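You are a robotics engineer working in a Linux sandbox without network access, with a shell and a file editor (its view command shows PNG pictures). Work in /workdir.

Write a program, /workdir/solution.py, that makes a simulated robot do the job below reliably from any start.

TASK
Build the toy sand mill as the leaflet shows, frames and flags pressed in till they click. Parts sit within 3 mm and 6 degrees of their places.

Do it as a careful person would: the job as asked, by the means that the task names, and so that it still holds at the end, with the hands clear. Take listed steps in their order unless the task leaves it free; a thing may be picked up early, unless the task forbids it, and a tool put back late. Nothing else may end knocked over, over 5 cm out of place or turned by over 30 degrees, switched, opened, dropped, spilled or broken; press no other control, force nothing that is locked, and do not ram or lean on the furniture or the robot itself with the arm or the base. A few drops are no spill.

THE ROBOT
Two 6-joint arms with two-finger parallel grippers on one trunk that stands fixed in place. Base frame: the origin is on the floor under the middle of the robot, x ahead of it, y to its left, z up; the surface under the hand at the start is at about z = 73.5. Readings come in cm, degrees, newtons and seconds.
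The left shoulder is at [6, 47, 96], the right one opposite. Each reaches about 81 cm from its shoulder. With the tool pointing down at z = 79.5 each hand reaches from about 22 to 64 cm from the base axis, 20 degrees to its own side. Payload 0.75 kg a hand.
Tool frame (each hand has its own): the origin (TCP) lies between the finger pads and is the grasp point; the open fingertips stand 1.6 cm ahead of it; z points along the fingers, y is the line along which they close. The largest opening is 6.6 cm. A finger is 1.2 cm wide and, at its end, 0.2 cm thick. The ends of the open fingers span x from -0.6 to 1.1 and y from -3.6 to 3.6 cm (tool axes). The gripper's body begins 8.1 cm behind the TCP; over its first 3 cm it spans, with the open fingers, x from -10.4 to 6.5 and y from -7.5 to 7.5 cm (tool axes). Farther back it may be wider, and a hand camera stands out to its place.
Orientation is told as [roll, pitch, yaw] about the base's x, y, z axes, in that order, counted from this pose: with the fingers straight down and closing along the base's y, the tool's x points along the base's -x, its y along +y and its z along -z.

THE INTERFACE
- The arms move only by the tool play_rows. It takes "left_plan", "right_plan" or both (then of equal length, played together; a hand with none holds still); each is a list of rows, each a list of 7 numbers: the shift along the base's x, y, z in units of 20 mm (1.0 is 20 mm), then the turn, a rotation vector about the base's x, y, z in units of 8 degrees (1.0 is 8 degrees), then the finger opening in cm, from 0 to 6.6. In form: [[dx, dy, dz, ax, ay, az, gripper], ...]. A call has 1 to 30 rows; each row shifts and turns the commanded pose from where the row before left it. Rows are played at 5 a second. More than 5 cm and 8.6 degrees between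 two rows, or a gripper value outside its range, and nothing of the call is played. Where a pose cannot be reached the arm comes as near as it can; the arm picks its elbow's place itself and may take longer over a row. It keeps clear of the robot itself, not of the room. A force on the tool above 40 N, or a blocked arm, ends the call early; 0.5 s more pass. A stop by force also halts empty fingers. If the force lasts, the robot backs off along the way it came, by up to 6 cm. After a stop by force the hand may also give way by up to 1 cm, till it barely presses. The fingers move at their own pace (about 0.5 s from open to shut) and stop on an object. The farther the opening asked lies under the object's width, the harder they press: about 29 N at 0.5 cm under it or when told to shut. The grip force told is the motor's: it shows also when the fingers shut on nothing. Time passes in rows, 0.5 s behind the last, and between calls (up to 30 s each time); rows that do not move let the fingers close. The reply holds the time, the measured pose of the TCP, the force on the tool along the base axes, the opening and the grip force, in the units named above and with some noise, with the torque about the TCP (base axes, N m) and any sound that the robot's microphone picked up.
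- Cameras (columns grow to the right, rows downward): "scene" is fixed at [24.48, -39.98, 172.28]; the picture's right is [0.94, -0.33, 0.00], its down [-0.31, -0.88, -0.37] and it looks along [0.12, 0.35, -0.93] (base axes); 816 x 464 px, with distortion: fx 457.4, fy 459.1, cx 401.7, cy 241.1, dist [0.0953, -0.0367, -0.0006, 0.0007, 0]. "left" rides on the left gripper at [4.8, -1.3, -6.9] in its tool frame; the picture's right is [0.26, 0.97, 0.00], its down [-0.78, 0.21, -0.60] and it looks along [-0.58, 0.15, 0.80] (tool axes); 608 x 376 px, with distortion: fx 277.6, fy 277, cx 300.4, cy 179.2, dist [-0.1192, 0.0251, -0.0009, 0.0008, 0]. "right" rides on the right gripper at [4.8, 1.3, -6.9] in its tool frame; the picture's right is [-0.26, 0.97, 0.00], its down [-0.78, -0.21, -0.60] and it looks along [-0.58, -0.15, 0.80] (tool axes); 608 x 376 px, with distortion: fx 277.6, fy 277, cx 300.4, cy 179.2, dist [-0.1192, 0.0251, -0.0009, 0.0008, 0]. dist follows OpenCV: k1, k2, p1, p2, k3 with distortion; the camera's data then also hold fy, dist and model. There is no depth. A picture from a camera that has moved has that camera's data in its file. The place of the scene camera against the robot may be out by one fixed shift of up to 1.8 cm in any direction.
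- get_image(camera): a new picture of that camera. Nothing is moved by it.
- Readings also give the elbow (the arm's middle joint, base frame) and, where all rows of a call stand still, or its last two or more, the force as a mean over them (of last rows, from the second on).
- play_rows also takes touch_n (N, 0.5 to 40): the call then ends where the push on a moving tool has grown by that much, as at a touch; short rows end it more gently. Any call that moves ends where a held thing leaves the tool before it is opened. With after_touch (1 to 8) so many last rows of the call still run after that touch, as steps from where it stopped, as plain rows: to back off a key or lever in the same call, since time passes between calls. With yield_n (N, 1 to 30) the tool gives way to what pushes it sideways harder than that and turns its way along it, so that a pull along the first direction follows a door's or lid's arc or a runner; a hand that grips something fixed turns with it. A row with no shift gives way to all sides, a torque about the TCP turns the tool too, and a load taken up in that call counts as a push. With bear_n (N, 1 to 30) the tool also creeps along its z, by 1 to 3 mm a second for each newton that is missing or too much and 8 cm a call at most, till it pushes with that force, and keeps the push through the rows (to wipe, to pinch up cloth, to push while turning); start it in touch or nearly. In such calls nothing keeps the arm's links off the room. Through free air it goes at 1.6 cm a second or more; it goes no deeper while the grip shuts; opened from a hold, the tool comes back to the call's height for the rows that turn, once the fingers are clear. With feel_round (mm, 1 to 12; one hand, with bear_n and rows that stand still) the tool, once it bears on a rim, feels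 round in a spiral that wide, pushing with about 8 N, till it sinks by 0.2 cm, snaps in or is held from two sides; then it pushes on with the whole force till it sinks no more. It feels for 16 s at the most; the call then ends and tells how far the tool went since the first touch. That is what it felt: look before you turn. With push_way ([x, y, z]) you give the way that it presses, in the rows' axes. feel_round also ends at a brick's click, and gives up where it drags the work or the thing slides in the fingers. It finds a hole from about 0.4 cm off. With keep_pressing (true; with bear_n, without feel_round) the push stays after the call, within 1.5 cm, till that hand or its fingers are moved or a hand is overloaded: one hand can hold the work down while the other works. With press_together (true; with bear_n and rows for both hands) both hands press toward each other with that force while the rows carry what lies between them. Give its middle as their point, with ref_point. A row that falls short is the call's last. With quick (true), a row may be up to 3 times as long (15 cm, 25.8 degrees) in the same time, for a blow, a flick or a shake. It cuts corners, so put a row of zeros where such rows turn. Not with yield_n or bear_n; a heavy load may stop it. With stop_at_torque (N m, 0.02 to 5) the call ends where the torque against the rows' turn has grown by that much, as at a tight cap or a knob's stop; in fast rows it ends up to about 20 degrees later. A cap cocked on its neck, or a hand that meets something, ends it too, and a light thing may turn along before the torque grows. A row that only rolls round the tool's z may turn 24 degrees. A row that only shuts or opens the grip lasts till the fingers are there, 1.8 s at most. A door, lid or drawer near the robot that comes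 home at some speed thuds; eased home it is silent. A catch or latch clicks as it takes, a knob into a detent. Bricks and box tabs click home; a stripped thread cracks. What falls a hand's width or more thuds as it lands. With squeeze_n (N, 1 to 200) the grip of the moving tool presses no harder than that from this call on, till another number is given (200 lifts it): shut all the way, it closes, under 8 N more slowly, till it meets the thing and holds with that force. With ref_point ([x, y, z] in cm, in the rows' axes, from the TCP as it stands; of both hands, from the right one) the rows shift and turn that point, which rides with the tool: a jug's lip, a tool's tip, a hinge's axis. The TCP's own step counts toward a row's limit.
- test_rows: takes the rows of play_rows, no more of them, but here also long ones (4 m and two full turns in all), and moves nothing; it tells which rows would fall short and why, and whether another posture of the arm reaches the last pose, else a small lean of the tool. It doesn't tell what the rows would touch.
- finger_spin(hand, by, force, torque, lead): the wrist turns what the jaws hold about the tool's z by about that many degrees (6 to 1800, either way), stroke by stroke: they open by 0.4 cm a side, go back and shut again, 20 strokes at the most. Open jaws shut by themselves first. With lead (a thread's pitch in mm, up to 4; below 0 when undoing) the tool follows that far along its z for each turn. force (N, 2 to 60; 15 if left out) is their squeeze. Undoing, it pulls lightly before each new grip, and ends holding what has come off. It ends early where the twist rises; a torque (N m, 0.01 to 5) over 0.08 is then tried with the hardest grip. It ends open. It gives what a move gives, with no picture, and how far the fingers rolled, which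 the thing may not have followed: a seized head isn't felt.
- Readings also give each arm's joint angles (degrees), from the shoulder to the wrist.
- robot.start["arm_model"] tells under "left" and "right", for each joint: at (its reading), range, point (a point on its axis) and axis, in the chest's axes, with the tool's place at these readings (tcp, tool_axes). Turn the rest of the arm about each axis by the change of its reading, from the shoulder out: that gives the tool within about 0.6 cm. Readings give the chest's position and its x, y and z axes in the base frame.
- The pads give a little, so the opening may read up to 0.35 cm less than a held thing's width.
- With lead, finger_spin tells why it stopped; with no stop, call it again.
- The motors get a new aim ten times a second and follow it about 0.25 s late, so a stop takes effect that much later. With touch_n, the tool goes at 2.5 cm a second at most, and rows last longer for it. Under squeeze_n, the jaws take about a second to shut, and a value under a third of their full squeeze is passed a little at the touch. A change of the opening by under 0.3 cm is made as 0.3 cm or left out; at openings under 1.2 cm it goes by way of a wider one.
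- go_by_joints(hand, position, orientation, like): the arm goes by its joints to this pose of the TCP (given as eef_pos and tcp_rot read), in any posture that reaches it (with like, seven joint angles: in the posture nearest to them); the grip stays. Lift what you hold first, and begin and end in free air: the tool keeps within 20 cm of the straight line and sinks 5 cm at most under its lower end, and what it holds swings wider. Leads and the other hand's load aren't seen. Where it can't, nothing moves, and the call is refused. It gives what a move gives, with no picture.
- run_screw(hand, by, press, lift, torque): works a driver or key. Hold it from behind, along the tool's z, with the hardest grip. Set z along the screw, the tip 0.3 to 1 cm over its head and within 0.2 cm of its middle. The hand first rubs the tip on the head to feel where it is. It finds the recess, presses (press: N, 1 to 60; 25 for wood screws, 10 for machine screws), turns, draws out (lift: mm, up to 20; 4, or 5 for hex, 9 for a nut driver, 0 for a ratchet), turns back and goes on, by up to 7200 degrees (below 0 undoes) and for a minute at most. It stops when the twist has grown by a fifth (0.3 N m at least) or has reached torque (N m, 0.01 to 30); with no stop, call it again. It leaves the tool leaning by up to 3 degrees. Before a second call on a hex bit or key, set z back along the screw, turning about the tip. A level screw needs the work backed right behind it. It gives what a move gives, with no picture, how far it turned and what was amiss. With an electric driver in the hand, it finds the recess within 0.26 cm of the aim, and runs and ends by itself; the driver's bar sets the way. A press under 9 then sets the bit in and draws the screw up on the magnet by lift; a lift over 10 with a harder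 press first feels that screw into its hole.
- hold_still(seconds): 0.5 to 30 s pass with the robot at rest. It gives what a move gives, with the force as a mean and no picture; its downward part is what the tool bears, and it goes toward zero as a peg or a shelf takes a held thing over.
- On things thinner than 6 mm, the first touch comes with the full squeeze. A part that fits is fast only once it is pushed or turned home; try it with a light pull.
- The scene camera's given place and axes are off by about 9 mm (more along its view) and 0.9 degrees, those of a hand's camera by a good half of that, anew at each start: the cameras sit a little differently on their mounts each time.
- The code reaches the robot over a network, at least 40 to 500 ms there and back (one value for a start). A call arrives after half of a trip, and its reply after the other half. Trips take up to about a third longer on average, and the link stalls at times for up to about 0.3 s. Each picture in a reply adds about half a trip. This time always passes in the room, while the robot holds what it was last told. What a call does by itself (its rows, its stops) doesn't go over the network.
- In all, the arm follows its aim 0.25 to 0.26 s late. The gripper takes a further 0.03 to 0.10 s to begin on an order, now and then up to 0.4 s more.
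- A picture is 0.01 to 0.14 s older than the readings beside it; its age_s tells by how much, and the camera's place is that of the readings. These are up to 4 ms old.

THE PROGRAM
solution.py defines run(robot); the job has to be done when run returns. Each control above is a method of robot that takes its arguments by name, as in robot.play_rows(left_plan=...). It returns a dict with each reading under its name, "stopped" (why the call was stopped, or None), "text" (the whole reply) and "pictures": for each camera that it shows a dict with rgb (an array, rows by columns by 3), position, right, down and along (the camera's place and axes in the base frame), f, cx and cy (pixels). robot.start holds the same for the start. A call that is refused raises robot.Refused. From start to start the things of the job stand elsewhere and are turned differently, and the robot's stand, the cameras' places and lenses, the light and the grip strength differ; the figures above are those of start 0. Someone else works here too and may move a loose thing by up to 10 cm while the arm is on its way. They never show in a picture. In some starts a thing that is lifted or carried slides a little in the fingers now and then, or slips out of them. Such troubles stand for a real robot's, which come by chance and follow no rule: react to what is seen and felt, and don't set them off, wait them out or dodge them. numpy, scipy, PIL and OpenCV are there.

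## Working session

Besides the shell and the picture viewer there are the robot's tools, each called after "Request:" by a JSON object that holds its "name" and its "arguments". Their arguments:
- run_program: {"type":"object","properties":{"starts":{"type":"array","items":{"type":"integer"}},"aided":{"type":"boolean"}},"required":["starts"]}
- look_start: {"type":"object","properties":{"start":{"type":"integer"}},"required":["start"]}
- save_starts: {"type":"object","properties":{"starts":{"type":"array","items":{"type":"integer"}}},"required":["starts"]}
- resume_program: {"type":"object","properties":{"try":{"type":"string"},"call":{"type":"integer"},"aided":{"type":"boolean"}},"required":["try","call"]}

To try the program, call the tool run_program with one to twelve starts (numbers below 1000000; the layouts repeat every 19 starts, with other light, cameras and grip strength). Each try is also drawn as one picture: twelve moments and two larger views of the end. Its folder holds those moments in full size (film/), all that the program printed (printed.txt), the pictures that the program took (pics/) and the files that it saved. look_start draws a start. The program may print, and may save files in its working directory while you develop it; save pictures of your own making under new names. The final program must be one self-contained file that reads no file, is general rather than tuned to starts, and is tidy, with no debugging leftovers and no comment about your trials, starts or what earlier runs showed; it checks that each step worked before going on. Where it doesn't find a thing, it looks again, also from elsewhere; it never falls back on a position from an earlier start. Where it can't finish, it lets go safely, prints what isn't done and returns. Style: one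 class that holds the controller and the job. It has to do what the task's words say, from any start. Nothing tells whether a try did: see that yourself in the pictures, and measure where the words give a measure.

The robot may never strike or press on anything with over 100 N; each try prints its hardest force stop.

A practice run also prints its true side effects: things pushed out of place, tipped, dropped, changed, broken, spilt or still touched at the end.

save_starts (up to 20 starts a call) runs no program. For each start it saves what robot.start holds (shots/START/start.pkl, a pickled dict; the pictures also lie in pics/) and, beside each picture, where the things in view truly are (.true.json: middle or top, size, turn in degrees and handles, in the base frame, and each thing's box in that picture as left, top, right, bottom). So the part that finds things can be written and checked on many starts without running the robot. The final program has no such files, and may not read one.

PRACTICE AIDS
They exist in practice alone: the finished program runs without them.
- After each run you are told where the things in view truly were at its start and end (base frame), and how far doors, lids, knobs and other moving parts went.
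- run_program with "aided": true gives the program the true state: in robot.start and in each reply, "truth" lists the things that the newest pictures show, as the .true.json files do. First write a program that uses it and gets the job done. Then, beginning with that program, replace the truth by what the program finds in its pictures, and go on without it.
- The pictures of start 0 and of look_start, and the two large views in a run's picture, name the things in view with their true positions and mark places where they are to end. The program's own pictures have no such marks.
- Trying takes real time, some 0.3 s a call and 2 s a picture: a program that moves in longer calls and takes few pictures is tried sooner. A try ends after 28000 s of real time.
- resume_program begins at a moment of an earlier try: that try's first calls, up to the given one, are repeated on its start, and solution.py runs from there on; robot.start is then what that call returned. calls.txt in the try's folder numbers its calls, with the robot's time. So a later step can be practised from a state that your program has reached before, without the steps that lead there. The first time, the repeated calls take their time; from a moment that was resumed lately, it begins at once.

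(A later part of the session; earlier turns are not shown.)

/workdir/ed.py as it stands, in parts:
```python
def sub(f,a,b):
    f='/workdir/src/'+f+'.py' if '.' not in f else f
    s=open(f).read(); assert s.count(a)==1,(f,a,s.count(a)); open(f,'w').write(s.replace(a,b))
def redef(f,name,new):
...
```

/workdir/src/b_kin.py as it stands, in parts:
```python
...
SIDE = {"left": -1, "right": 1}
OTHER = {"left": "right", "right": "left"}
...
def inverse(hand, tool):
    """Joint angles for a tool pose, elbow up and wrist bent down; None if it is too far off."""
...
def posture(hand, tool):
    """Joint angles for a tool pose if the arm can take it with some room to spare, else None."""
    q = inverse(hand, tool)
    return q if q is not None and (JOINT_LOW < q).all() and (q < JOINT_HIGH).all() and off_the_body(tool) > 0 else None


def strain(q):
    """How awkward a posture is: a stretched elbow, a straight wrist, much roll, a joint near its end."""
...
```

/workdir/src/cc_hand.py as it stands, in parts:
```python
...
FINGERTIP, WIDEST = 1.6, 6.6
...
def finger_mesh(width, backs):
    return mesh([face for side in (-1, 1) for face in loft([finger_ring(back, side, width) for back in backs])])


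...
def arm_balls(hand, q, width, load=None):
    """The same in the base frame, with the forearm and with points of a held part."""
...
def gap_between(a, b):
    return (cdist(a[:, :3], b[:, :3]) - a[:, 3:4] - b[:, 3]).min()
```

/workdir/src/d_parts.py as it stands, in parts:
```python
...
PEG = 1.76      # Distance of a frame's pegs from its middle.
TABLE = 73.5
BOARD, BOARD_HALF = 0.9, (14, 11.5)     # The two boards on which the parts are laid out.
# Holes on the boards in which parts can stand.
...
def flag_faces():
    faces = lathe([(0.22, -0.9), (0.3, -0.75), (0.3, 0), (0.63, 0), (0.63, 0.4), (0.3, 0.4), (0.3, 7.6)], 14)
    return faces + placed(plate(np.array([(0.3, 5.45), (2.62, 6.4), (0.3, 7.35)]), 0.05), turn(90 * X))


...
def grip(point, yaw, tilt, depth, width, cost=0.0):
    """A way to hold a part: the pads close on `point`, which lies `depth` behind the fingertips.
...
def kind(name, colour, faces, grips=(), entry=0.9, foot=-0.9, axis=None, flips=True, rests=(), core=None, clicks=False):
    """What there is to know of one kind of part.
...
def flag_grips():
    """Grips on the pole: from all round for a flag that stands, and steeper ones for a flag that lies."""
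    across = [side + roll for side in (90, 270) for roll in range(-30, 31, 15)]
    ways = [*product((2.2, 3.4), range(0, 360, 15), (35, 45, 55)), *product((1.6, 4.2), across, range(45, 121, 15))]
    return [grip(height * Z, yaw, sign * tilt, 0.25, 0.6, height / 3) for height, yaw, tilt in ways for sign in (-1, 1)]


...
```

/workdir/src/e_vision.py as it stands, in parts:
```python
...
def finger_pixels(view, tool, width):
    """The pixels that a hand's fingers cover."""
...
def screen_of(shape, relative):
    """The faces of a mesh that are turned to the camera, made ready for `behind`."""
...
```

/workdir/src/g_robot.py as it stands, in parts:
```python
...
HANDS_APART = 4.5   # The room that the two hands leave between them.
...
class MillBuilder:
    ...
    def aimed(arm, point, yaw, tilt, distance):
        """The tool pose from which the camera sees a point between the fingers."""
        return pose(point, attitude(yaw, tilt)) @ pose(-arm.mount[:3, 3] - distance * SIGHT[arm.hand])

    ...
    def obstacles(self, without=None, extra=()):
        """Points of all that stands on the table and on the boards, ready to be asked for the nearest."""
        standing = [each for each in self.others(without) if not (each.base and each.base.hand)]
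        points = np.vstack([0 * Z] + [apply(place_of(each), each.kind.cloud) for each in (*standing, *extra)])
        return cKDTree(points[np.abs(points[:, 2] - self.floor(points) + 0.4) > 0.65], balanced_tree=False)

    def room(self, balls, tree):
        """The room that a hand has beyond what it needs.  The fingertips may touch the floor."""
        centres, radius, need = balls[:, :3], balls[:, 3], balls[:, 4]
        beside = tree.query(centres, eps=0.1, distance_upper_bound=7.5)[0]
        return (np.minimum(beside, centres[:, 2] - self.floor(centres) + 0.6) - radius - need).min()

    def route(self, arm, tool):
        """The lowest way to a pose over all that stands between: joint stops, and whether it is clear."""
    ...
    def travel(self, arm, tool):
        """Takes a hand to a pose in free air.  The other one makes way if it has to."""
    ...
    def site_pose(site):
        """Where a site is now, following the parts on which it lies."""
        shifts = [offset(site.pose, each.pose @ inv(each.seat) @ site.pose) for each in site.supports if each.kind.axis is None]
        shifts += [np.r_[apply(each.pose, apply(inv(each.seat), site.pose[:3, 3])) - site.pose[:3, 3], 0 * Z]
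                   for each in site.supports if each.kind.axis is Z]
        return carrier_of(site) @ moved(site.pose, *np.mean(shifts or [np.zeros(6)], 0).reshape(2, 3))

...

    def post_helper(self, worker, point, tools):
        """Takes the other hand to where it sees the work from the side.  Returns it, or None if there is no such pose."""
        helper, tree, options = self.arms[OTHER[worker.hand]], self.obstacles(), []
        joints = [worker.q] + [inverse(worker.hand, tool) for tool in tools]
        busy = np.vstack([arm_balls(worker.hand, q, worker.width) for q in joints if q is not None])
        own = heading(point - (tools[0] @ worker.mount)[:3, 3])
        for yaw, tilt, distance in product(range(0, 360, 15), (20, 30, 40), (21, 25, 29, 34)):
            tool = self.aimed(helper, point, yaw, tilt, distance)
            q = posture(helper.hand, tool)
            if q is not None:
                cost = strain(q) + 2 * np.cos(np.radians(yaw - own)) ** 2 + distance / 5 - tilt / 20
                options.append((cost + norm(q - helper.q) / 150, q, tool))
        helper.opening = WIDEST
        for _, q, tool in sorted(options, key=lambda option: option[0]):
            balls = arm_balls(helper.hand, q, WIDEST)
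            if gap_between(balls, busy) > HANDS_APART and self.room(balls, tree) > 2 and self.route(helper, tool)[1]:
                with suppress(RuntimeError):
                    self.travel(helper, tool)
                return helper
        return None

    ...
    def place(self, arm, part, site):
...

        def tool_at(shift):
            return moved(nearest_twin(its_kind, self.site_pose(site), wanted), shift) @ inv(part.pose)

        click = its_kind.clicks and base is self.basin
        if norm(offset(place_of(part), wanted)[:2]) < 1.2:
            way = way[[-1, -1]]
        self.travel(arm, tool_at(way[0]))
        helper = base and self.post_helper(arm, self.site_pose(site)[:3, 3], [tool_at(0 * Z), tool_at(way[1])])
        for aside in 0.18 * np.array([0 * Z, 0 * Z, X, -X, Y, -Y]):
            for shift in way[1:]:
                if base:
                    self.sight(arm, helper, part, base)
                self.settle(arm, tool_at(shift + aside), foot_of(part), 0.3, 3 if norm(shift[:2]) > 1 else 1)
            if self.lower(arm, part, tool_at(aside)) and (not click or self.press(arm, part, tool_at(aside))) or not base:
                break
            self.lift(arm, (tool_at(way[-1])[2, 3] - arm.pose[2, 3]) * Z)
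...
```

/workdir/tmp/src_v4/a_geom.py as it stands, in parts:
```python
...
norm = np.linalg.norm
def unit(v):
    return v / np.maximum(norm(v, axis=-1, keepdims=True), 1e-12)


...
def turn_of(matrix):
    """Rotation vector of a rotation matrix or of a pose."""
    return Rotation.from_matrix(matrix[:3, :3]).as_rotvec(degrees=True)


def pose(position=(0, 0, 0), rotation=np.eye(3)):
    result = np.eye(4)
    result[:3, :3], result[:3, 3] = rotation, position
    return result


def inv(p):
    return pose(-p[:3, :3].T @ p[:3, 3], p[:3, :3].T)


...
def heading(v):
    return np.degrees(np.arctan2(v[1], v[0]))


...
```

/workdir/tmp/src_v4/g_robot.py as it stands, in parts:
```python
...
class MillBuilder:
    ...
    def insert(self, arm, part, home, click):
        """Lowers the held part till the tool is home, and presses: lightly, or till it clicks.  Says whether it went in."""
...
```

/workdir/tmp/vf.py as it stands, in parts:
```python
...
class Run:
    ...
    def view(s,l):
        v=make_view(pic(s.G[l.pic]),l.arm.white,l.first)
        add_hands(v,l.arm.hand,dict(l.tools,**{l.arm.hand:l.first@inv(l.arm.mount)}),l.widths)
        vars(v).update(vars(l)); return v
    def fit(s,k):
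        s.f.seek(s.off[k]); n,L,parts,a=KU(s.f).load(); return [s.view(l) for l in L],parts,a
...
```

```bash
cd /workdir && cat ed.py && cat dev.py | head -30 && grep -h "placed.*flag" runs/01[5-8]_*/log.txt | cut -c1-220 | head -40; ls runs | tail -20
```

```text
def sub(f,a,b):
    f='/workdir/src/'+f+'.py' if '.' not in f else f
    s=open(f).read(); assert s.count(a)==1,(f,a,s.count(a)); open(f,'w').write(s.replace(a,b))
def redef(f,name,new):
    "replace a whole def (function or method) by new text"
    import re
    f='/workdir/src/'+f+'.py' if '.' not in f else f
    L=open(f).read().split('\n'); I=[i for i,l in enumerate(L) if re.match(r'( {4})?def '+name+r'\(',l)]; assert len(I)==1,(name,I)
    i=I[0]; ind=len(L[i])-len(L[i].lstrip()); j=i+1
    while j<len(L) and (not L[j].strip() or len(L[j])-len(L[j].lstrip())>ind): j+=1
    if new:
        while not L[j-1].strip(): j-=1
    open(f,'w').write('\n'.join(L[:i]+(new.strip('\n').split('\n') if new else [])+L[j:]))
import glob,pickle,json,sys,time,os
for _f in sorted(glob.glob('/workdir/src/*.py')): exec(compile(open(_f).read(),_f,'exec'))
exec(open('/workdir/devtools.py').read())
 placed [436 t578 cpu99] flag [0.09 1.04] [ 4.25  0.07 17.78] [-0.   0.1 -0.3] TRUE [35.31 -1.15  1.3 ] y-130 t93 [ 5.16  0.16 21.2 ] y-1 t0 basin [40.5, -5.2, 74.3] -46.0
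 placed [484 t814 cpu98] flag [2.29 1.5 ] [1.71 0.03 2.03] [ 95.3 -86.9 -54.6] TRUE [27.63  5.43  1.  ] y160 t76 [ 6.39 -1.16 22.1 ] y-5 t2 basin [35.6, 1.7, 74.3] -46.0
 placed [497 t840 cpu98] flag [0.22 0.51] [ 39.79 -29.6   75.24] [-87.8  35.8 -27.6] TRUE [27.63  5.43  1.  ] y160 t76 [ 6.39 -1.16 22.1 ] y-5 t2 basin [35.6, 1.7, 74.3] -46.0
 placed [536 t909 cpu102] flag [0.03 0.61] [ 4.21 -0.02 17.82] [ 0.4 -0.1  0.5] TRUE [27.7  5.5  1. ] y161 t76 [ 5.23 -0.05 21.2 ] y-1 t0 basin [35.6, 1.7, 74.3] -46.0
 placed [572 t976 cpu107] flag [0.07 0.36] [-4.16 -0.02 17.8 ] [-0.1 -0.  -0.3] TRUE [-3.18 -0.13 21.2 ] y-2 t0 [ 5.23 -0.05 21.2 ] y0 t0 basin [35.6, 1.7, 74.3] -46.0
 placed [402 t568 cpu82] flag [ 39.12 147.65] [1.79 0.   2.81] [ -90.5 -104.4   41.1] TRUE [-33.65  -7.19   0.4 ] y136 t93 [-24.66  17.33   3.6 ] y137 t92 basin [35.5, -3.8, 74.3] 136.0
 placed [415 t585 cpu83] flag [0.15 0.26] [ 44.77 -31.86  75.11] [ 77.5 -65.7 -68.9] TRUE [-33.65  -7.19   0.4 ] y136 t93 [-24.66  17.33   3.6 ] y137 t92 basin [35.5, -3.8, 74.3] 136.0
 placed [456 t652 cpu87] flag [0.14 6.41] [ 4.18  0.03 17.8 ] [ 0.2  0.2 -6.2] TRUE [-33.65  -7.19   0.4 ] y136 t93 [ 5.16 -0.02 21.2 ] y-5 t0 basin [35.5, -3.8, 74.3] 136.0
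 placed [484 t723 cpu111] flag [0.13 0.58] [ 28.82 -18.05  74.16] [-86.5 -36.5  34.8] TRUE [-33.72  -7.12   3.  ] y136 t93 [ 5.16 -0.02 21.2 ] y-5 t0 basin [35.5, -3.8, 74.3] 136.0
 placed [524 t781 cpu116] flag [0.02 0.72] [-4.17  0.02 17.82] [0.  0.4 0.6] TRUE [-3.18 -0.02 21.2 ] y0 t0 [ 5.23 -0.09 21.2 ] y-5 t0 basin [35.5, -3.8, 74.3] 136.0
 placed [407 t641 cpu99] flag [0.2 3.5] [10.1   4.18  2.15] [-3.5 -0.1 -0.6] TRUE [-35.17  -1.44   0.4 ] y79 t93 [-27.37   0.12   5.4 ] y-127 t0 basin [35.5, 1.0, 74.3] 136.0
 placed [457 t711 cpu104] flag [0.03 1.18] [ 4.23 -0.01 17.83] [-0.4 -0.   1.2] TRUE [ 5.16 -0.02 21.2 ] y2 t0 basin [35.5, 1.0, 74.3] 136.0
 placed [491 t810 cpu146] flag [0.06 1.43] [ 45.92 -43.72  74.19] [-87.7  36.7 -33.8] TRUE [-35.68  -1.92   2.7 ] y121 t93 [ 5.16 -0.02 21.2 ] y2 t0 basin [35.5, 1.0, 74.3] 136.0
 placed [505 t842 cpu161] flag [ 17.55 122.53] [ 3.1  -0.02  3.33] [ 94.2 -93.4 -50. ] TRUE [-39.22  21.9    3.  ] y179 t93 [ 5.16 -0.02 21.2 ] y2 t0 basin [35.5, 1.0, 74.3] 136.0
 placed [518 t861 cpu161] flag [0.36 0.65] [ 45.55 -43.6   74.23] [-85.1  40.6 -31.3] TRUE [-39.22  21.9    3.  ] y179 t93 [ 5.16 -0.02 21.2 ] y2 t0 basin [35.5, 1.0, 74.3] 136.0
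 placed [532 t896 cpu175] flag [ 25.03 117.97] [-1.95 -0.04  3.72] [110.1  96.5  44.7] TRUE [-38.87  21.97   3.  ] y176 t92 [ 5.16 -0.02 21.2 ] y2 t0 basin [35.5, 1.0, 74.3] 136.0
 placed [548 t918 cpu175] flag [0.21 0.71] [ 45.38 -43.29  74.25] [-82.7  42.9 -32.8] TRUE [-38.87  21.97   3.  ] y176 t92 [ 5.16 -0.02 21.2 ] y2 t0 basin [35.5, 1.0, 74.3] 136.0
 placed [611 t1076 cpu241] flag [0.09 6.84] [10.06  4.23  2.14] [-2.3  0.1 -6.5] TRUE [-27.51   0.27   5.4 ] y-136 t0 [ 5.16 -0.02 21.2 ] y2 t0 basin [35.5, 1.0, 74.3] 136.0
 placed [644 t1128 cpu247] flag [0.15 4.21] [-4.17  0.02 17.77] [-0.8 -0.2  4.1] TRUE [-3.25  0.06 21.2 ] y5 t0 [ 5.23  0.05 21.2 ] y2 t0 basin [35.5, 1.0, 74.3] 136.0
 placed [395 t566 cpu101] flag [0.4 0.5] [ 50.48 -48.6   73.95] [ 86.9 -35.5 -34.4] TRUE [23.97  3.46  1.2 ] y-133 t94 [34.58 -9.12  3.9 ] y153 t93 basin [35.4, 1.1, 74.3] -45.0
 placed [433 t627 cpu115] flag [0.05 4.73] [10.08  4.14  2.08] [ 0.4  0.1 49.7] TRUE [23.97  3.46  1.2 ] y-133 t94 [26.8   0.49  5.4 ] y92 t0 basin [35.4, 1.1, 74.3] -45.0
 placed [469 t674 cpu119] flag [0.03 1.98] [ 4.2  -0.02 17.84] [-0.1  0.   2.4] TRUE [23.97  3.46  1.2 ] y-133 t94 [ 5.23  0.14 21.2 ] y2 t0 basin [35.4, 1.1, 74.3] -45.0
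 placed [413 t586 cpu98] flag [ 45.61 139.05] [3.61 0.03 4.34] [ -89.8 -100.1   45.5] TRUE [-26.18  -4.99   0.9 ] y-62 t95 [-26.69  26.92   2.7 ] y122 t92 basin [40.2, -3.7, 74.3] 136.0
 placed [429 t606 cpu98] flag [0.34 2.  ] [ 43.43 -41.36  74.1 ] [ 67.6 -77.3 -79.4] TRUE [-26.18  -4.99   0.9 ] y-62 t95 [-26.69  26.92   2.7 ] y122 t92 basin [40.2, -3.7, 74.3] 136.0
 placed [499 t706 cpu106] flag [0.05 0.3 ] [ 4.17  0.02 17.78] [ 0.1  0.  -0. ] TRUE [-26.11  -5.06   0.9 ] y-62 t95 [ 5.16 -0.02 21.2 ] y-1 t0 basin [40.2, -3.8, 74.3] 136.0
 placed [524 t766 cpu123] flag [0.48 0.6 ] [ 27.09 -11.35  74.53] [92.6 -0.2 -0.2] TRUE [-25.4   -4.79   3.7 ] y-33 t94 [ 5.16 -0.02 21.2 ] y-1 t0 basin [40.2, -3.8, 74.3] 136.0
014_start15
014_start16
014_start4
014_start5
014_start9
015_start4
016_start23
016_start4
016_start42
016_start61
017_start23
017_start4
017_start42
017_start61
018_start1
018_start13
018_start14
018_start17
018_start3
018_start8
```

```bash
cd /workdir && cat > tmp/e5.py <<'EOF'
import sys; sys.path.insert(0,'/workdir')
from ed import *
redef('e_vision','add_hands','''
def add_hands(view, own, tools, widths):
    """Blocks all fingers in a view.  What they hide is known in depth, so only their outline is unsure."""
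    pixels = {hand: finger_pixels(view, tools[hand], widths[hand]) for hand in SIDE}
    inner = [cv2.erode(pixels[hand], np.ones((7, 7) if hand == own else (9, 9))) for hand in SIDE]
    view.blocked = np.maximum(view.blocked, cv2.dilate(np.maximum(*pixels.values()), np.ones((5, 5))))
    view.unsure = view.blocked * (1 - np.maximum(*inner))
    view.screens = [screen_of(finger_mesh(widths[hand], (7.6, 5.5, 0)), inv(view.pose) @ tools[hand])
                    for hand in SIDE if pixels[hand].any()]
    view.tools = tools
''')
EOF
python tmp/e5.py; for r in runs/01[5-8]_*; do echo $r; grep -E "placed.*flag|fit#.* flag" $r/log.txt | grep -B5 -E "placed.* 17\.[78]" | cut -c1-170 | grep -v "^--" | awk '{print}' | tail -12 | cut -c1-150; done 2>/dev/null | head -90
```

```text
runs/015_start4
runs/016_start23
runs/016_start4
runs/016_start42
runs/016_start61
runs/017_start23
runs/017_start4
runs/017_start42
runs/017_start61
runs/018_start1
  fit#82 flag  s0.87 n192 [-0.19  0.04  0.01 -1.14  1.36 -0.52] | views [0.76 0.97]
  fit#83 flag held s0.78 n82 [ 0.04 -0.15 -0.16 -8.54  1.71  6.37] | views [0.78]
  fit#84 flag held s0.75 n158 [-0.02  0.01  0.08  2.45 -2.15 -2.31] | base s0.93 [ 0.05  0.34  0.09  0.64 -0.23  0.54] | views [0.88 0.73]
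  fit#85 flag held s0.77 n159 [ 0.03 -0.01  0.01 -0.08  0.24  0.16] | base s0.80 [ 0.    0.05  0.01  0.12  0.01 -0.03] | views [0.85 0.77]
  fit#86 flag  s0.92 n183 [ 0.05  0.07 -0.02 -0.    0.07 -0.26] | base s0.67 [ 0.09  0.02  0.05 -0.01 -0.09  0.36] | views [0.88 0.83]
 placed [436 t578 cpu99] flag [0.09 1.04] [ 4.25  0.07 17.78] [-0.   0.1 -0.3] TRUE [35.31 -1.15  1.3 ] y-130 t93 [ 5.16  0.16 21.2 ] y-1 t0 basin [40
runs/018_start13
  fit#85 flag  s0.94 n216 [-0.23 -0.09  0.08 -0.66 -0.07 -0.14] | views [0.99 0.89]
  fit#86 flag held s0.77 n93 [ 0.17 -0.04 -0.36  1.86  1.04 -1.09] | views [0.77]
  fit#87 flag held s0.70 n152 [ 0.06 -0.05  0.03  2.54  0.94 -1.37] | base s0.86 [-0.45 -0.38  0.58 -0.81  0.16  3.35] | views [0.69 0.71]
  fit#88 flag held s0.64 n139 [-0.06  0.01  0.22 -0.05  0.31 -0.69] | base s0.89 [-0.06  0.04 -0.07  0.19  0.15  0.67] | views [0.78 0.67]
  fit#89 flag  s0.97 n178 [ 0.01 -0.02  0.02  0.38 -0.1   0.46] | base s0.94 [ 0.01 -0.07  0.05  0.01  0.02 -0.3 ] | views [0.82 0.83]
 placed [536 t909 cpu102] flag [0.03 0.61] [ 4.21 -0.02 17.82] [ 0.4 -0.1  0.5] TRUE [27.7  5.5  1. ] y161 t76 [ 5.23 -0.05 21.2 ] y-1 t0 basin [35.6,
  fit#100 flag held s0.00 n0 [-0.01  0.   -0.    0.46  0.28  0.08] | views [0.]
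  fit#101 flag held s0.23 n19 [-0.15 -0.02  0.15 -2.46 -0.67  2.26] | views [0.23]
  fit#102 flag held s0.63 n100 [ 0.12  0.1  -0.1  -0.73  0.88  0.1 ] | base s0.89 [-0.27 -0.1  -0.03 -0.17  0.12 -0.3 ] | views [0.86 0.68]
  fit#103 flag held s0.60 n99 [-0.01 -0.13  0.12  0.71  0.15  0.25] | base s0.96 [-0.04 -0.06 -0.21 -0.04  0.25  0.29] | views [0.86 0.62]
  fit#104 flag  s0.79 n150 [ 0.04 -0.02 -0.   -0.14 -0.03 -0.33] | base s0.73 [ 0.05  0.09  0.27  0.24 -0.42  0.34] | views [0.86 0.67]
 placed [572 t976 cpu107] flag [0.07 0.36] [-4.16 -0.02 17.8 ] [-0.1 -0.  -0.3] TRUE [-3.18 -0.13 21.2 ] y-2 t0 [ 5.23 -0.05 21.2 ] y0 t0 basin [35.6,
runs/018_start14
  fit#73 flag  s0.92 n275 [ 0.29  0.2   0.26 -3.36 -2.55  0.01] | views [0.99 0.88]
  fit#74 flag held s0.92 n85 [-0.1  -0.15 -0.18 -3.31  0.02 -3.73] | views [0.92]
  fit#75 flag held s0.93 n151 [ 0.12  0.01  0.23 -4.18 -2.99 -4.55] | base s0.94 [ 0.14  0.05 -0.16  0.1  -0.72 -0.15] | views [0.82 0.92]
  fit#76 flag held s0.90 n152 [ 0.01  0.01 -0.04 -4.02  0.02 -4.5 ] | base s0.96 [-0.04  0.04  0.04  0.16  0.05  0.11] | views [0.84 0.91]
  fit#77 flag  s0.98 n192 [-0.02  0.03 -0.    0.21  0.17 -6.19] | base s0.94 [ 0.01  0.01  0.04  0.11 -0.08 -0.02] | views [0.88 0.91]
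 placed [456 t652 cpu87] flag [0.14 6.41] [ 4.18  0.03 17.8 ] [ 0.2  0.2 -6.2] TRUE [-33.65  -7.19   0.4 ] y136 t93 [ 5.16 -0.02 21.2 ] y-5 t0 basin [
  fit#84 flag  s0.96 n218 [ 0.06 -0.28 -0.03 -1.61  1.43 -0.36] | views [0.95 0.96]
  fit#85 flag held s0.70 n51 [ 0.06 -0.04 -0.02 -0.31  0.08  0.58] | views [0.7]
  fit#86 flag held s0.99 n121 [-0.01 -0.   -0.02  0.72  0.36 -0.69] | base s0.84 [-0.24 -0.14 -0.06 -0.12  0.34  0.46] | views [0.87 0.89]
  fit#87 flag held s0.93 n138 [ 0.12 -0.01 -0.16 -0.18  0.91 -0.1 ] | base s0.93 [-0.25 -0.01  0.13 -0.43  0.69 -0.12] | views [0.88 0.88]
  fit#88 flag  s0.95 n148 [0.03 0.02 0.02 0.04 0.4  0.59] | base s0.97 [ 0.13  0.12  0.04 -0.02 -0.68 -0.83] | views [0.91 0.79]
 placed [524 t781 cpu116] flag [0.02 0.72] [-4.17  0.02 17.82] [0.  0.4 0.6] TRUE [-3.18 -0.02 21.2 ] y0 t0 [ 5.23 -0.09 21.2 ] y-5 t0 basin [35.5, -3
runs/018_start17
  fit#78 flag held s0.89 n97 [ 0.04 -0.01  0.13 -0.97 -3.76 -2.74] | base s0.92 [ 0.17  0.41 -0.23  0.22 -0.6  -0.05] | views [0.71 0.88]
  fit#79 flag held s0.90 n113 [-0.05  0.   -0.   -3.46  1.33 -4.76] | base s0.71 [-0.05 -0.08  0.   -0.11  0.03  0.13] | views [0.71 0.84]
  fit#80 flag held s0.89 n109 [ 0.    0.    0.02  1.72 -1.06  2.28] | base s0.65 [ 0.05 -0.02  0.02 -0.03 -0.16 -0.15] | views [0.69 0.81]
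  fit#81 flag held s0.90 n114 [ 0.01 -0.   -0.01  2.81  0.06  4.34] | base s0.60 [-0.06  0.02 -0.01  0.07  0.08  0.04] | views [0.71 0.85]
  fit#82 flag  s0.93 n160 [ 0.03 -0.01  0.03 -0.42 -0.02  1.2 ] | base s0.94 [ 0.02  0.08  0.    0.19 -0.02 -0.02] | views [0.73 0.86]
 placed [457 t711 cpu104] flag [0.03 1.18] [ 4.23 -0.01 17.83] [-0.4 -0.   1.2] TRUE [ 5.16 -0.02 21.2 ] y2 t0 basin [35.5, 1.0, 74.3] 136.0
  fit#115 flag  s0.89 n229 [ 0.09 -0.07 -0.01  0.22  0.22  0.92] | views [0.93 0.88]
  fit#116 flag held s0.90 n66 [-0.05  0.01 -0.11  2.74  1.48  4.47] | views [0.9]
  fit#117 flag held s0.87 n88 [-0.01 -0.01  0.07  1.8  -0.25  2.63] | base s0.93 [ 0.05 -0.05  0.07  0.04  0.    0.  ] | views [0.73 0.85]
  fit#118 flag held s0.82 n87 [-0.01  0.   -0.03 -3.03  1.48 -3.7 ] | base s0.93 [-0.03  0.    0.01  0.08  0.13  0.08] | views [0.78 0.74]
  fit#119 flag  s0.94 n160 [ 0.03  0.02 -0.03 -0.81 -0.25  4.12] | base s0.93 [-0.03 -0.03  0.03  0.12  0.02  0.14] | views [0.79 0.82]
 placed [644 t1128 cpu247] flag [0.15 4.21] [-4.17  0.02 17.77] [-0.8 -0.2  4.1] TRUE [-3.25  0.06 21.2 ] y5 t0 [ 5.23  0.05 21.2 ] y2 t0 basin [35.5,
runs/018_start3
  fit#82 flag  s0.91 n211 [ 0.13  0.17 -0.02 -0.07 -0.43 -0.02] | views [0.88 0.93]
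  fit#83 flag held s0.85 n55 [ 0.02 -0.02 -0.16  1.12  2.62  2.88] | views [0.85]
  fit#84 flag held s0.92 n115 [ 0.   -0.    0.01  0.37 -0.83 -0.32] | base s0.95 [-0.07  0.02 -0.01  0.39  0.13  0.13] | views [0.8  0.96]
  fit#85 flag held s0.91 n110 [ 0.01  0.01 -0.06 -0.21 -0.38 -0.44] | base s0.94 [ 0.1  -0.09 -0.07 -0.28 -0.31  0.2 ] | views [0.79 0.96]
  fit#86 flag  s0.97 n173 [ 0.   -0.02  0.04 -0.07  0.03  2.39] | base s0.88 [ 0.07 -0.05 -0.07  0.02 -0.21  0.03] | views [0.83 0.99]
 placed [469 t674 cpu119] flag [0.03 1.98] [ 4.2  -0.02 17.84] [-0.1  0.   2.4] TRUE [23.97  3.46  1.2 ] y-133 t94 [ 5.23  0.14 21.2 ] y2 t0 basin [35
runs/018_start8
  fit#88 flag held s0.74 n134 [-0.01  0.05 -0.02  0.86 -0.08 -1.79] | base s0.94 [ 0.03  0.06  0.03  0.01 -0.06 -0.17] | views [0.9  0.69]
  fit#89 flag held s0.64 n112 [ 0.01 -0.03 -0.   -0.66  0.07  1.41] | base s0.89 [-0.02 -0.05 -0.01 -0.03  0.01  0.01] | views [0.9 0.7]
  fit#90 flag held s0.74 n133 [-0.03  0.03  0.01  0.5  -0.31 -1.28] | base s0.96 [-0.01  0.05 -0.   -0.05  0.02 -0.1 ] | views [0.91 0.68]
  fit#91 flag held s0.73 n131 [ 0.01 -0.01 -0.01  0.09  0.06  0.07] | base s0.88 [ 0.   -0.02 -0.   -0.01  0.08  0.12] | views [0.91 0.73]
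  fit#92 flag  s0.70 n124 [-0.03  0.02 -0.02  0.07  0.02 -0.05] | base s0.80 [ 0.02  0.02 -0.03  0.15 -0.34 -0.18] | views [0.91 0.54]
 placed [499 t706 cpu106] flag [0.05 0.3 ] [ 4.17  0.02 17.78] [ 0.1  0.  -0. ] TRUE [-26.11  -5.06   0.9 ] y-62 t95 [ 5.16 -0.02 21.2 ] y-1 t0 basin 
```

```bash
cd /workdir && cat > tmp/t20.py <<'EOF'
import sys; sys.path.insert(0,'/workdir/tmp')
from vf import *
for run,ks in (('018_start14',(75,76,86,87)),('018_start17',(78,79,80,81,117,118)),('018_start3',(84,85)),('018_start13',(87,88,102,103)),('018_start8',(88,89,90,91)),('018_start1',(84,85))):
    r=Run(run)
    for k in ks:
        V,P,A=r.fit(k); before=P[-1].pose
        fit(V,P,*A); d=inv(before)@P[-1].pose
        ax=P[-1].pose[:3,2]; sd=np.sqrt(ax@P[-1].spread[3:,3:]@ax)
        ref=before if k==ks[0] or k in(86,117,102) else ref
        print(run,k,'s%.2f n%d'%(P[-1].score,P[-1].support),'spin %.1f'%turn_of(inv(ref)@P[-1].pose)[2],'start %.1f'%turn_of(inv(ref)@before)[2],'sd %.1f'%sd)
EOF
python tmp/t20.py;  S=400 C=4 PAD=15 python tmp/vf.py 018_start14 75 76 018_start17 117 118
```

```text
018_start14 75 s0.89 n162 spin 5.8 start 0.0 sd 1.2
018_start14 76 s0.89 n160 spin 6.7 start 6.2 sd 1.0
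018_start14 86 s0.98 n117 spin 0.8 start 0.0 sd 0.7
018_start14 87 s0.73 n118 spin -0.1 start 1.0 sd 0.9
018_start17 78 s0.88 n127 spin 2.6 start 0.0 sd 3.4
018_start17 79 s0.87 n137 spin 6.4 start 2.8 sd 3.0
018_start17 80 s0.87 n132 spin 5.1 start 8.7 sd 2.7
018_start17 81 s0.92 n139 spin 10.0 start 5.8 sd 1.9
018_start17 117 s0.92 n133 spin 1.4 start 0.0 sd 3.3
018_start17 118 s0.91 n134 spin 4.8 start -3.2 sd 3.0
018_start3 84 s0.88 n109 spin 0.1 start 0.0 sd 0.4
018_start3 85 s0.88 n105 spin -0.6 start 0.1 sd 2.9
018_start13 87 s0.68 n151 spin 2.8 start 0.0 sd 0.3
018_start13 88 s0.63 n137 spin 3.3 start 2.8 sd 0.2
018_start13 102 s0.64 n101 spin -0.5 start 0.0 sd 0.2
018_start13 103 s0.63 n103 spin -0.4 start -0.6 sd 0.2
018_start8 88 s0.73 n132 spin 2.0 start 0.0 sd 0.2
018_start8 89 s0.63 n112 spin 0.9 start 2.0 sd 0.3
018_start8 90 s0.72 n130 spin 1.8 start 0.4 sd 0.2
018_start8 91 s0.71 n129 spin 1.8 start 1.8 sd 0.2
018_start1 84 s0.75 n154 spin 3.3 start 0.0 sd 0.3
018_start1 85 s0.78 n159 spin 3.2 start 3.3 sd 0.3
75 flag 0.89 [30.43 -1.49 93.89] [ -1.6  -2.8 142.1]
76 flag 0.89 [30.93 -1.21 92.94] [  0.2  -0.2 137.1]
117 flag 0.92 [37.13 -1.94 93.94] [  0.8  -1.3 137.9]
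118 flag 0.91 [37.83 -1.96 93.06] [ -0.8  -1.7 144. ]
```

View /workdir/tmp/m.png

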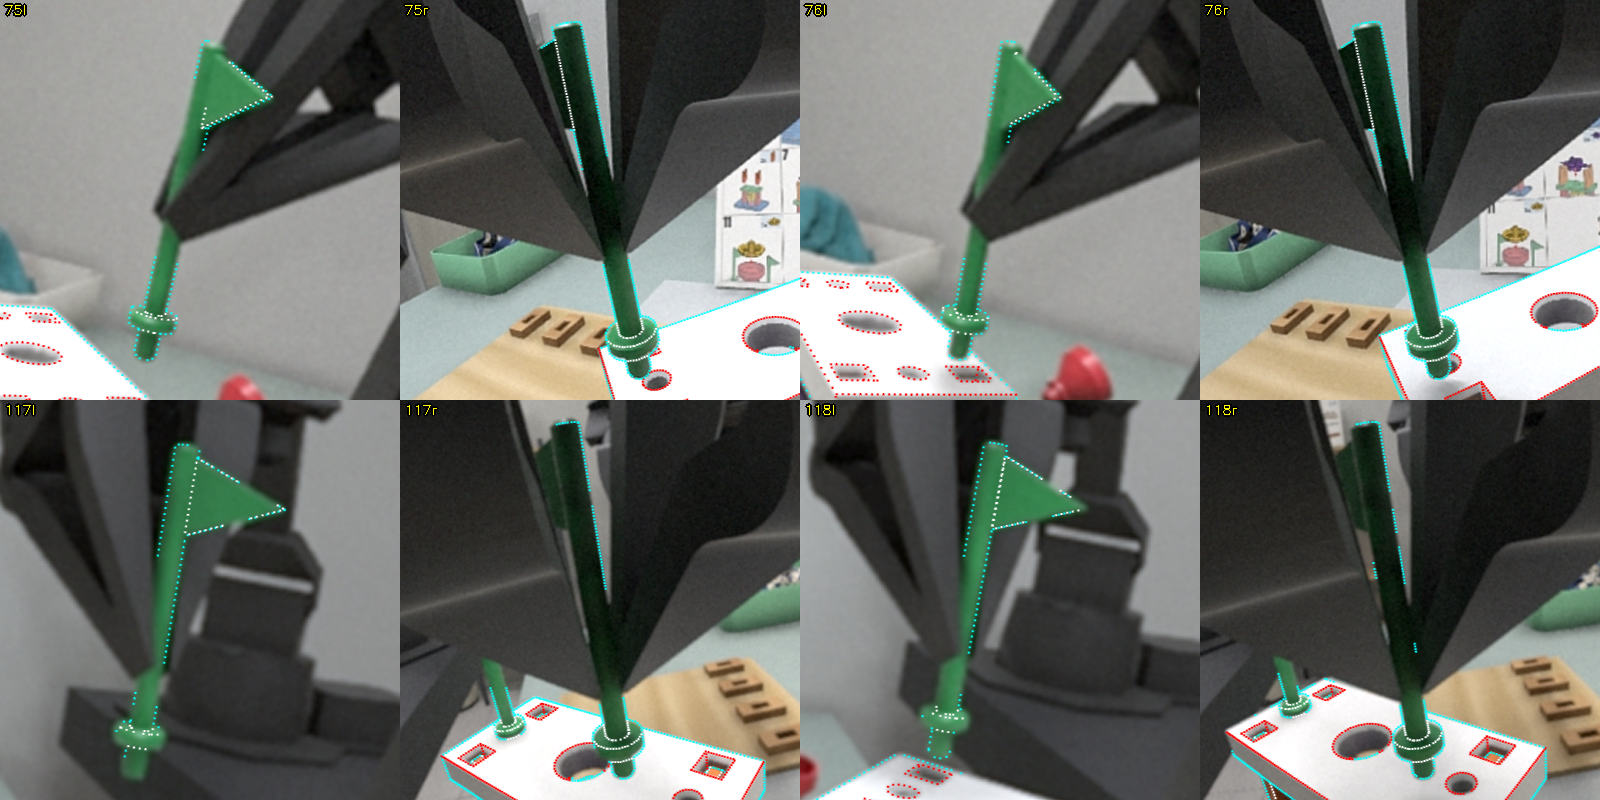

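```bash
cd /workdir && cat > tmp/e6.py <<'EOF'
import sys; sys.path.insert(0,'/workdir')
from ed import *
redef('g_robot','post_helper','''
    def post_helper(self, worker, part, tools):
        """Takes the other hand to where it sees the work from the side.  Returns it, or None if there is no such pose.

        A pennant is not to be seen face on, since that does not show how it is turned.
        """
        helper, tree, options = self.arms[OTHER[worker.hand]], self.obstacles(), []
        joints = [worker.q] + [inverse(worker.hand, tool) for tool in tools]
        busy = np.vstack([arm_balls(worker.hand, q, worker.width) for q in joints if q is not None])
        place = tools[0] @ part.pose
        own = heading(place[:3, 3] - (tools[0] @ worker.mount)[:3, 3])
        for yaw, tilt, distance in product(range(0, 360, 15), (20, 30, 40), (21, 25, 29, 34)):
            tool = self.aimed(helper, place[:3, 3], yaw, tilt, distance)
            q = posture(helper.hand, tool)
            if q is not None:
                cost = strain(q) + 2 * np.cos(np.radians(yaw - own)) ** 2 + distance / 5 - tilt / 20
                if part.kind.name == "flag":
                    cost += 6 * unit((inv(place) @ tool @ helper.mount)[:3, 3] - PENNANT_TIP)[1] ** 4
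                options.append((cost + norm(q - helper.q) / 150, q, tool))
        helper.opening = WIDEST
        for _, q, tool in sorted(options, key=lambda option: option[0]):
            balls = arm_balls(helper.hand, q, WIDEST)
            if gap_between(balls, busy) > HANDS_APART and self.room(balls, tree) > 2 and self.route(helper, tool)[1]:
                with suppress(RuntimeError):
                    self.travel(helper, tool)
                return helper
        return None
''')
sub('g_robot','self.post_helper(arm, self.site_pose(site)[:3, 3], [','self.post_helper(arm, part, [')
sub('d_parts','TABLE = 73.5\n','PENNANT_TIP = np.array([2.62, 0, 6.4])\nTABLE = 73.5\n')
sub('d_parts','(2.62, 6.4), (0.3, 7.35)','PENNANT_TIP[::2], (0.3, 7.35)')
sub('d_parts','''    return [grip(height * Z, yaw, sign * tilt, 0.25, 0.6, height / 3) for height, yaw, tilt in ways for sign in (-1, 1)]''',
'''    return [grip(height * Z, yaw, sign * tilt, 0.25, 0.6, height / 3 + (sign > 0))
            for height, yaw, tilt in ways for sign in (-1, 1)]''')
EOF
python tmp/e6.py; cat tmp/t7.py; for r in 1 3 8 17; do echo == $r; grep -E "^ plan.*flag|MISHAP" runs/018_start$r/log.txt | cut -c1-170 | head -12; done
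```

```text
import sys; sys.path.insert(0,'/workdir')
from dev import *
exec(open('devwrap.py').read())
class Dry(MillBuilder):
    def __init__(s,f):
        vars(s).update(KU(open(f,'rb')).load())
        for t in s.things: t.lost=False
    def survey(s): pass
    def park(s,a): pass
    def find_again(s,p): raise SystemExit('LOST')
    def pick(s,part,goal):
        attach(part,None); t0=time.time(); arm,hold,tool,site=s.plan(part,goal)
        key=(arm.hand,[g is hold for g in part.kind.grips].index(True)); e=s.site_holds(part,site)[key]; a=s.holds(part,part.pose,dict.fromkeys(SIDE, [2.5 * Z]),SLACK)[key]
        if a.cost+e.cost>3 or part.kind.axis is X: print(' %-12s'%part.kind.name,arm.hand[0],ts(tool),'c%.1f'%a.cost,'->',ts(e.tool),'c%.1f'%e.cost,'' if site is goal else 'VIA','%.1fs'%(time.time()-t0))
        return arm,site
    def place(s,arm,part,site): part.base,part.pose=site.base,site.pose
print(sys.argv[1]); Dry(f'tmp/s_{sys.argv[1]}.pkl').build()
== 1
MISHAP [39 t77 cpu52] the basin was not caught by the fingers
 plan [396 t517 cpu96] flag [ 48.44 -50.36  73.8 ] right [ 49.  -49.1  75.1] yaw132 tilt38 roll12 w 0.6 direct
 plan [454 t604 cpu123] flag [ 66.39 -31.67  73.88] right [ 65.3 -33.   75.1] yaw-110 tilt-25 roll-6 w 0.6 via [ 41.67 -55.07  74.14] [-86.8 -35.9  34.7]
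MISHAP [463 t641 cpu124] the flag is in the way of the fingers
 plan [467 t648 cpu148] flag [ 64.4  -31.93  73.76] right [ 65.4 -32.5  75. ] yaw69 tilt25 roll5 w 0.6 via [ 41.67 -48.93  74.14] [ 86.8 -35.9 -34.7]
MISHAP [478 t684 cpu149] the flag is in the way of the fingers
 plan [482 t689 cpu174] flag [ 64.32 -31.91  73.96] right [ 65.  -32.9  75.1] yaw-111 tilt-26 roll2 w 0.6 via [ 41.67 -48.93  74.14] [ 86.8 -35.9 -34.7]
MISHAP [493 t729 cpu175] the flag was not caught by the fingers
 plan [499 t740 cpu202] flag [ 64.11 -31.94  74.2 ] right [ 65.  -32.8  75.3] yaw65 tilt37 roll9 w 0.6 via [ 38.33 -55.07  74.14] [ 42.6 102.8  99.3]
MISHAP [511 t781 cpu202] the flag is in the way of the fingers
 plan [517 t790 cpu220] flag [ 63.65 -31.83  74.5 ] right [ 64.1 -31.2  75.6] yaw90 tilt37 roll-22 w 0.6 direct
 plan [519 t809 cpu247] flag [ 63.88 -31.75  73.86] right [ 64.5 -32.7  75.1] yaw59 tilt41 roll-0 w 0.6 via [ 38.33 -55.07  74.14] [ 42.6 102.8  99.3]
== 3
 plan [368 t512 cpu99] flag [ 53.28 -30.12  74.6 ] right [ 52.6 -31.5  75.8] yaw17 tilt-18 roll6 w 0.6 via [ 50.67 -48.93  74.14] [ 86.8 -35.9 -34.7]
 plan [395 t566 cpu112] flag [ 48.84 -51.68  73.83] right [ 48.1 -51.   74.6] yaw-135 tilt-47 roll-0 w 0.6 via [10.   4.2  2.1] [ 0.  0. 45.]
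 plan [433 t627 cpu116] flag [ 54.64 -17.83  78.94] right [ 53.8 -19.1  79.1] yaw65 tilt35 roll1 w 0.6 direct
 plan [469 t674 cpu135] flag [ 54.58 -13.86  74.57] right [ 55.4 -13.8  76. ] yaw92 tilt-3 roll-6 w 0.6 via [ 36.93 -47.33  74.14] [86.8 35.9 34.7]
MISHAP [471 t696 cpu135] the right arm does not reach that far
 plan [471 t696 cpu152] flag [ 54.71 -13.62  74.54] right [ 55.5 -13.6  76. ] yaw92 tilt-3 roll-8 w 0.6 via [ 36.93 -47.33  74.14] [86.8 35.9 34.7]
MISHAP [473 t714 cpu153] the right arm does not reach that far
 plan [473 t714 cpu172] flag [ 54.68 -13.63  74.62] right [ 55.5 -13.6  76.1] yaw92 tilt-4 roll-8 w 0.6 via [ 36.93 -47.33  74.14] [86.8 35.9 34.7]
MISHAP [475 t734 cpu172] the right arm does not reach that far
 plan [475 t734 cpu192] flag [ 54.7  -13.62  74.64] right [ 55.5 -13.6  76.1] yaw92 tilt-4 roll-8 w 0.6 via [ 36.93 -47.33  74.14] [86.8 35.9 34.7]
MISHAP [477 t755 cpu192] the right arm does not reach that far
 plan [477 t755 cpu215] flag [ 54.65 -13.64  74.68] right [ 55.5 -13.6  76.1] yaw92 tilt-4 roll-7 w 0.6 via [ 36.93 -47.33  74.14] [86.8 35.9 34.7]
== 8
 plan [381 t526 cpu82] flag [ 40.19 -41.91  73.92] right [ 39.1 -40.9  74.8] yaw170 tilt-47 roll-11 w 0.6 direct
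MISHAP [393 t544 cpu83] the flag is in the way of the fingers
 plan [397 t553 cpu97] flag [ 40.21 -41.94  74.03] right [ 38.2 -40.6  74.7] yaw169 tilt-45 roll-1 w 0.6 direct
MISHAP [413 t586 cpu98] the flag sits in the fingers so that it cannot be put in
 plan [429 t606 cpu99] flag [ 39.95 -41.67  73.95] right [ 40.3 -41.1  75. ] yaw-11 tilt57 roll19 w 0.6 direct
 plan [499 t706 cpu122] flag [ 61.45 -18.89  74.01] right [ 60.1 -19.6  75.5] yaw-167 tilt-17 roll14 w 0.6 via [ 27.01 -11.65  74.14] [92.  0.  0.]
 plan [524 t766 cpu124] flag [ 28.07 -14.7   74.38] right [ 27.1 -14.7  75.1] yaw-90 tilt-48 roll-0 w 0.6 direct
MISHAP [526 t772 cpu124] the flag is not where it was
MISHAP [563 t825 cpu127] no flag was found
MISHAP [600 t881 cpu130] no flag was found
MISHAP [637 t937 cpu133] no flag was found
MISHAP [674 t993 cpu136] no flag was found
== 17
 plan [372 t580 cpu96] flag [ 55.48 -35.1   74.54] right [ 55.2 -34.   75.9] yaw62 tilt-17 roll11 w 0.6 via [10.   4.2  2.1] [0. 0. 0.]
 plan [407 t641 cpu100] flag [ 55.46 -18.17  79.06] right [ 54.1 -17.8  79.2] yaw-46 tilt38 roll-2 w 0.6 direct
 plan [457 t711 cpu124] flag [ 62.24 -22.28  73.84] right [ 61.9 -21.1  75. ] yaw153 tilt-31 roll-6 w 0.6 via [ 45.93 -43.67  74.14] [-86.8  35.9 -34.7]
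MISHAP [467 t749 cpu124] the right arm stopped short: stopped in row 1 (right hand): the held thing left the tool; the commanded pose is now the measured one
 plan [467 t749 cpu145] flag [ 61.98 -22.53  73.82] right [ 62.1 -21.6  75.2] yaw-27 tilt31 roll6 w 0.6 via [ 45.93 -43.67  74.14] [-86.8  35.9 -34.7]
 plan [491 t810 cpu160] flag [ 48.97 -42.04  73.99] right [ 48.9 -40.4  74.8] yaw46 tilt-38 roll-14 w 0.6 via [10.  -4.2  2.1] [ 0.  0. 45.]
MISHAP [505 t842 cpu161] the flag sits in the fingers so that it cannot be put in
 plan [518 t861 cpu174] flag [ 48.63 -41.99  73.98] right [ 48.4 -40.5  75.2] yaw-135 tilt48 roll10 w 0.6 via [10.   4.2  2.1] [ 0.  0. 45.]
MISHAP [532 t896 cpu175] the flag sits in the fingers so that it cannot be put in
 plan [548 t918 cpu190] flag [ 48.54 -41.82  74.06] right [ 48.6 -40.   74.8] yaw42 tilt-47 roll-24 w 0.6 via [10.   4.2  2.1] [ 0.  0. 45.]
MISHAP [557 t950 cpu190] the flag is in the way of the fingers
 plan [561 t956 cpu207] flag [ 48.6  -42.09  74.2 ] right [ 48.1 -40.9  75.4] yaw-110 tilt48 roll-6 w 0.6 via [10.   4.2  2.1] [0. 0. 0.]
```

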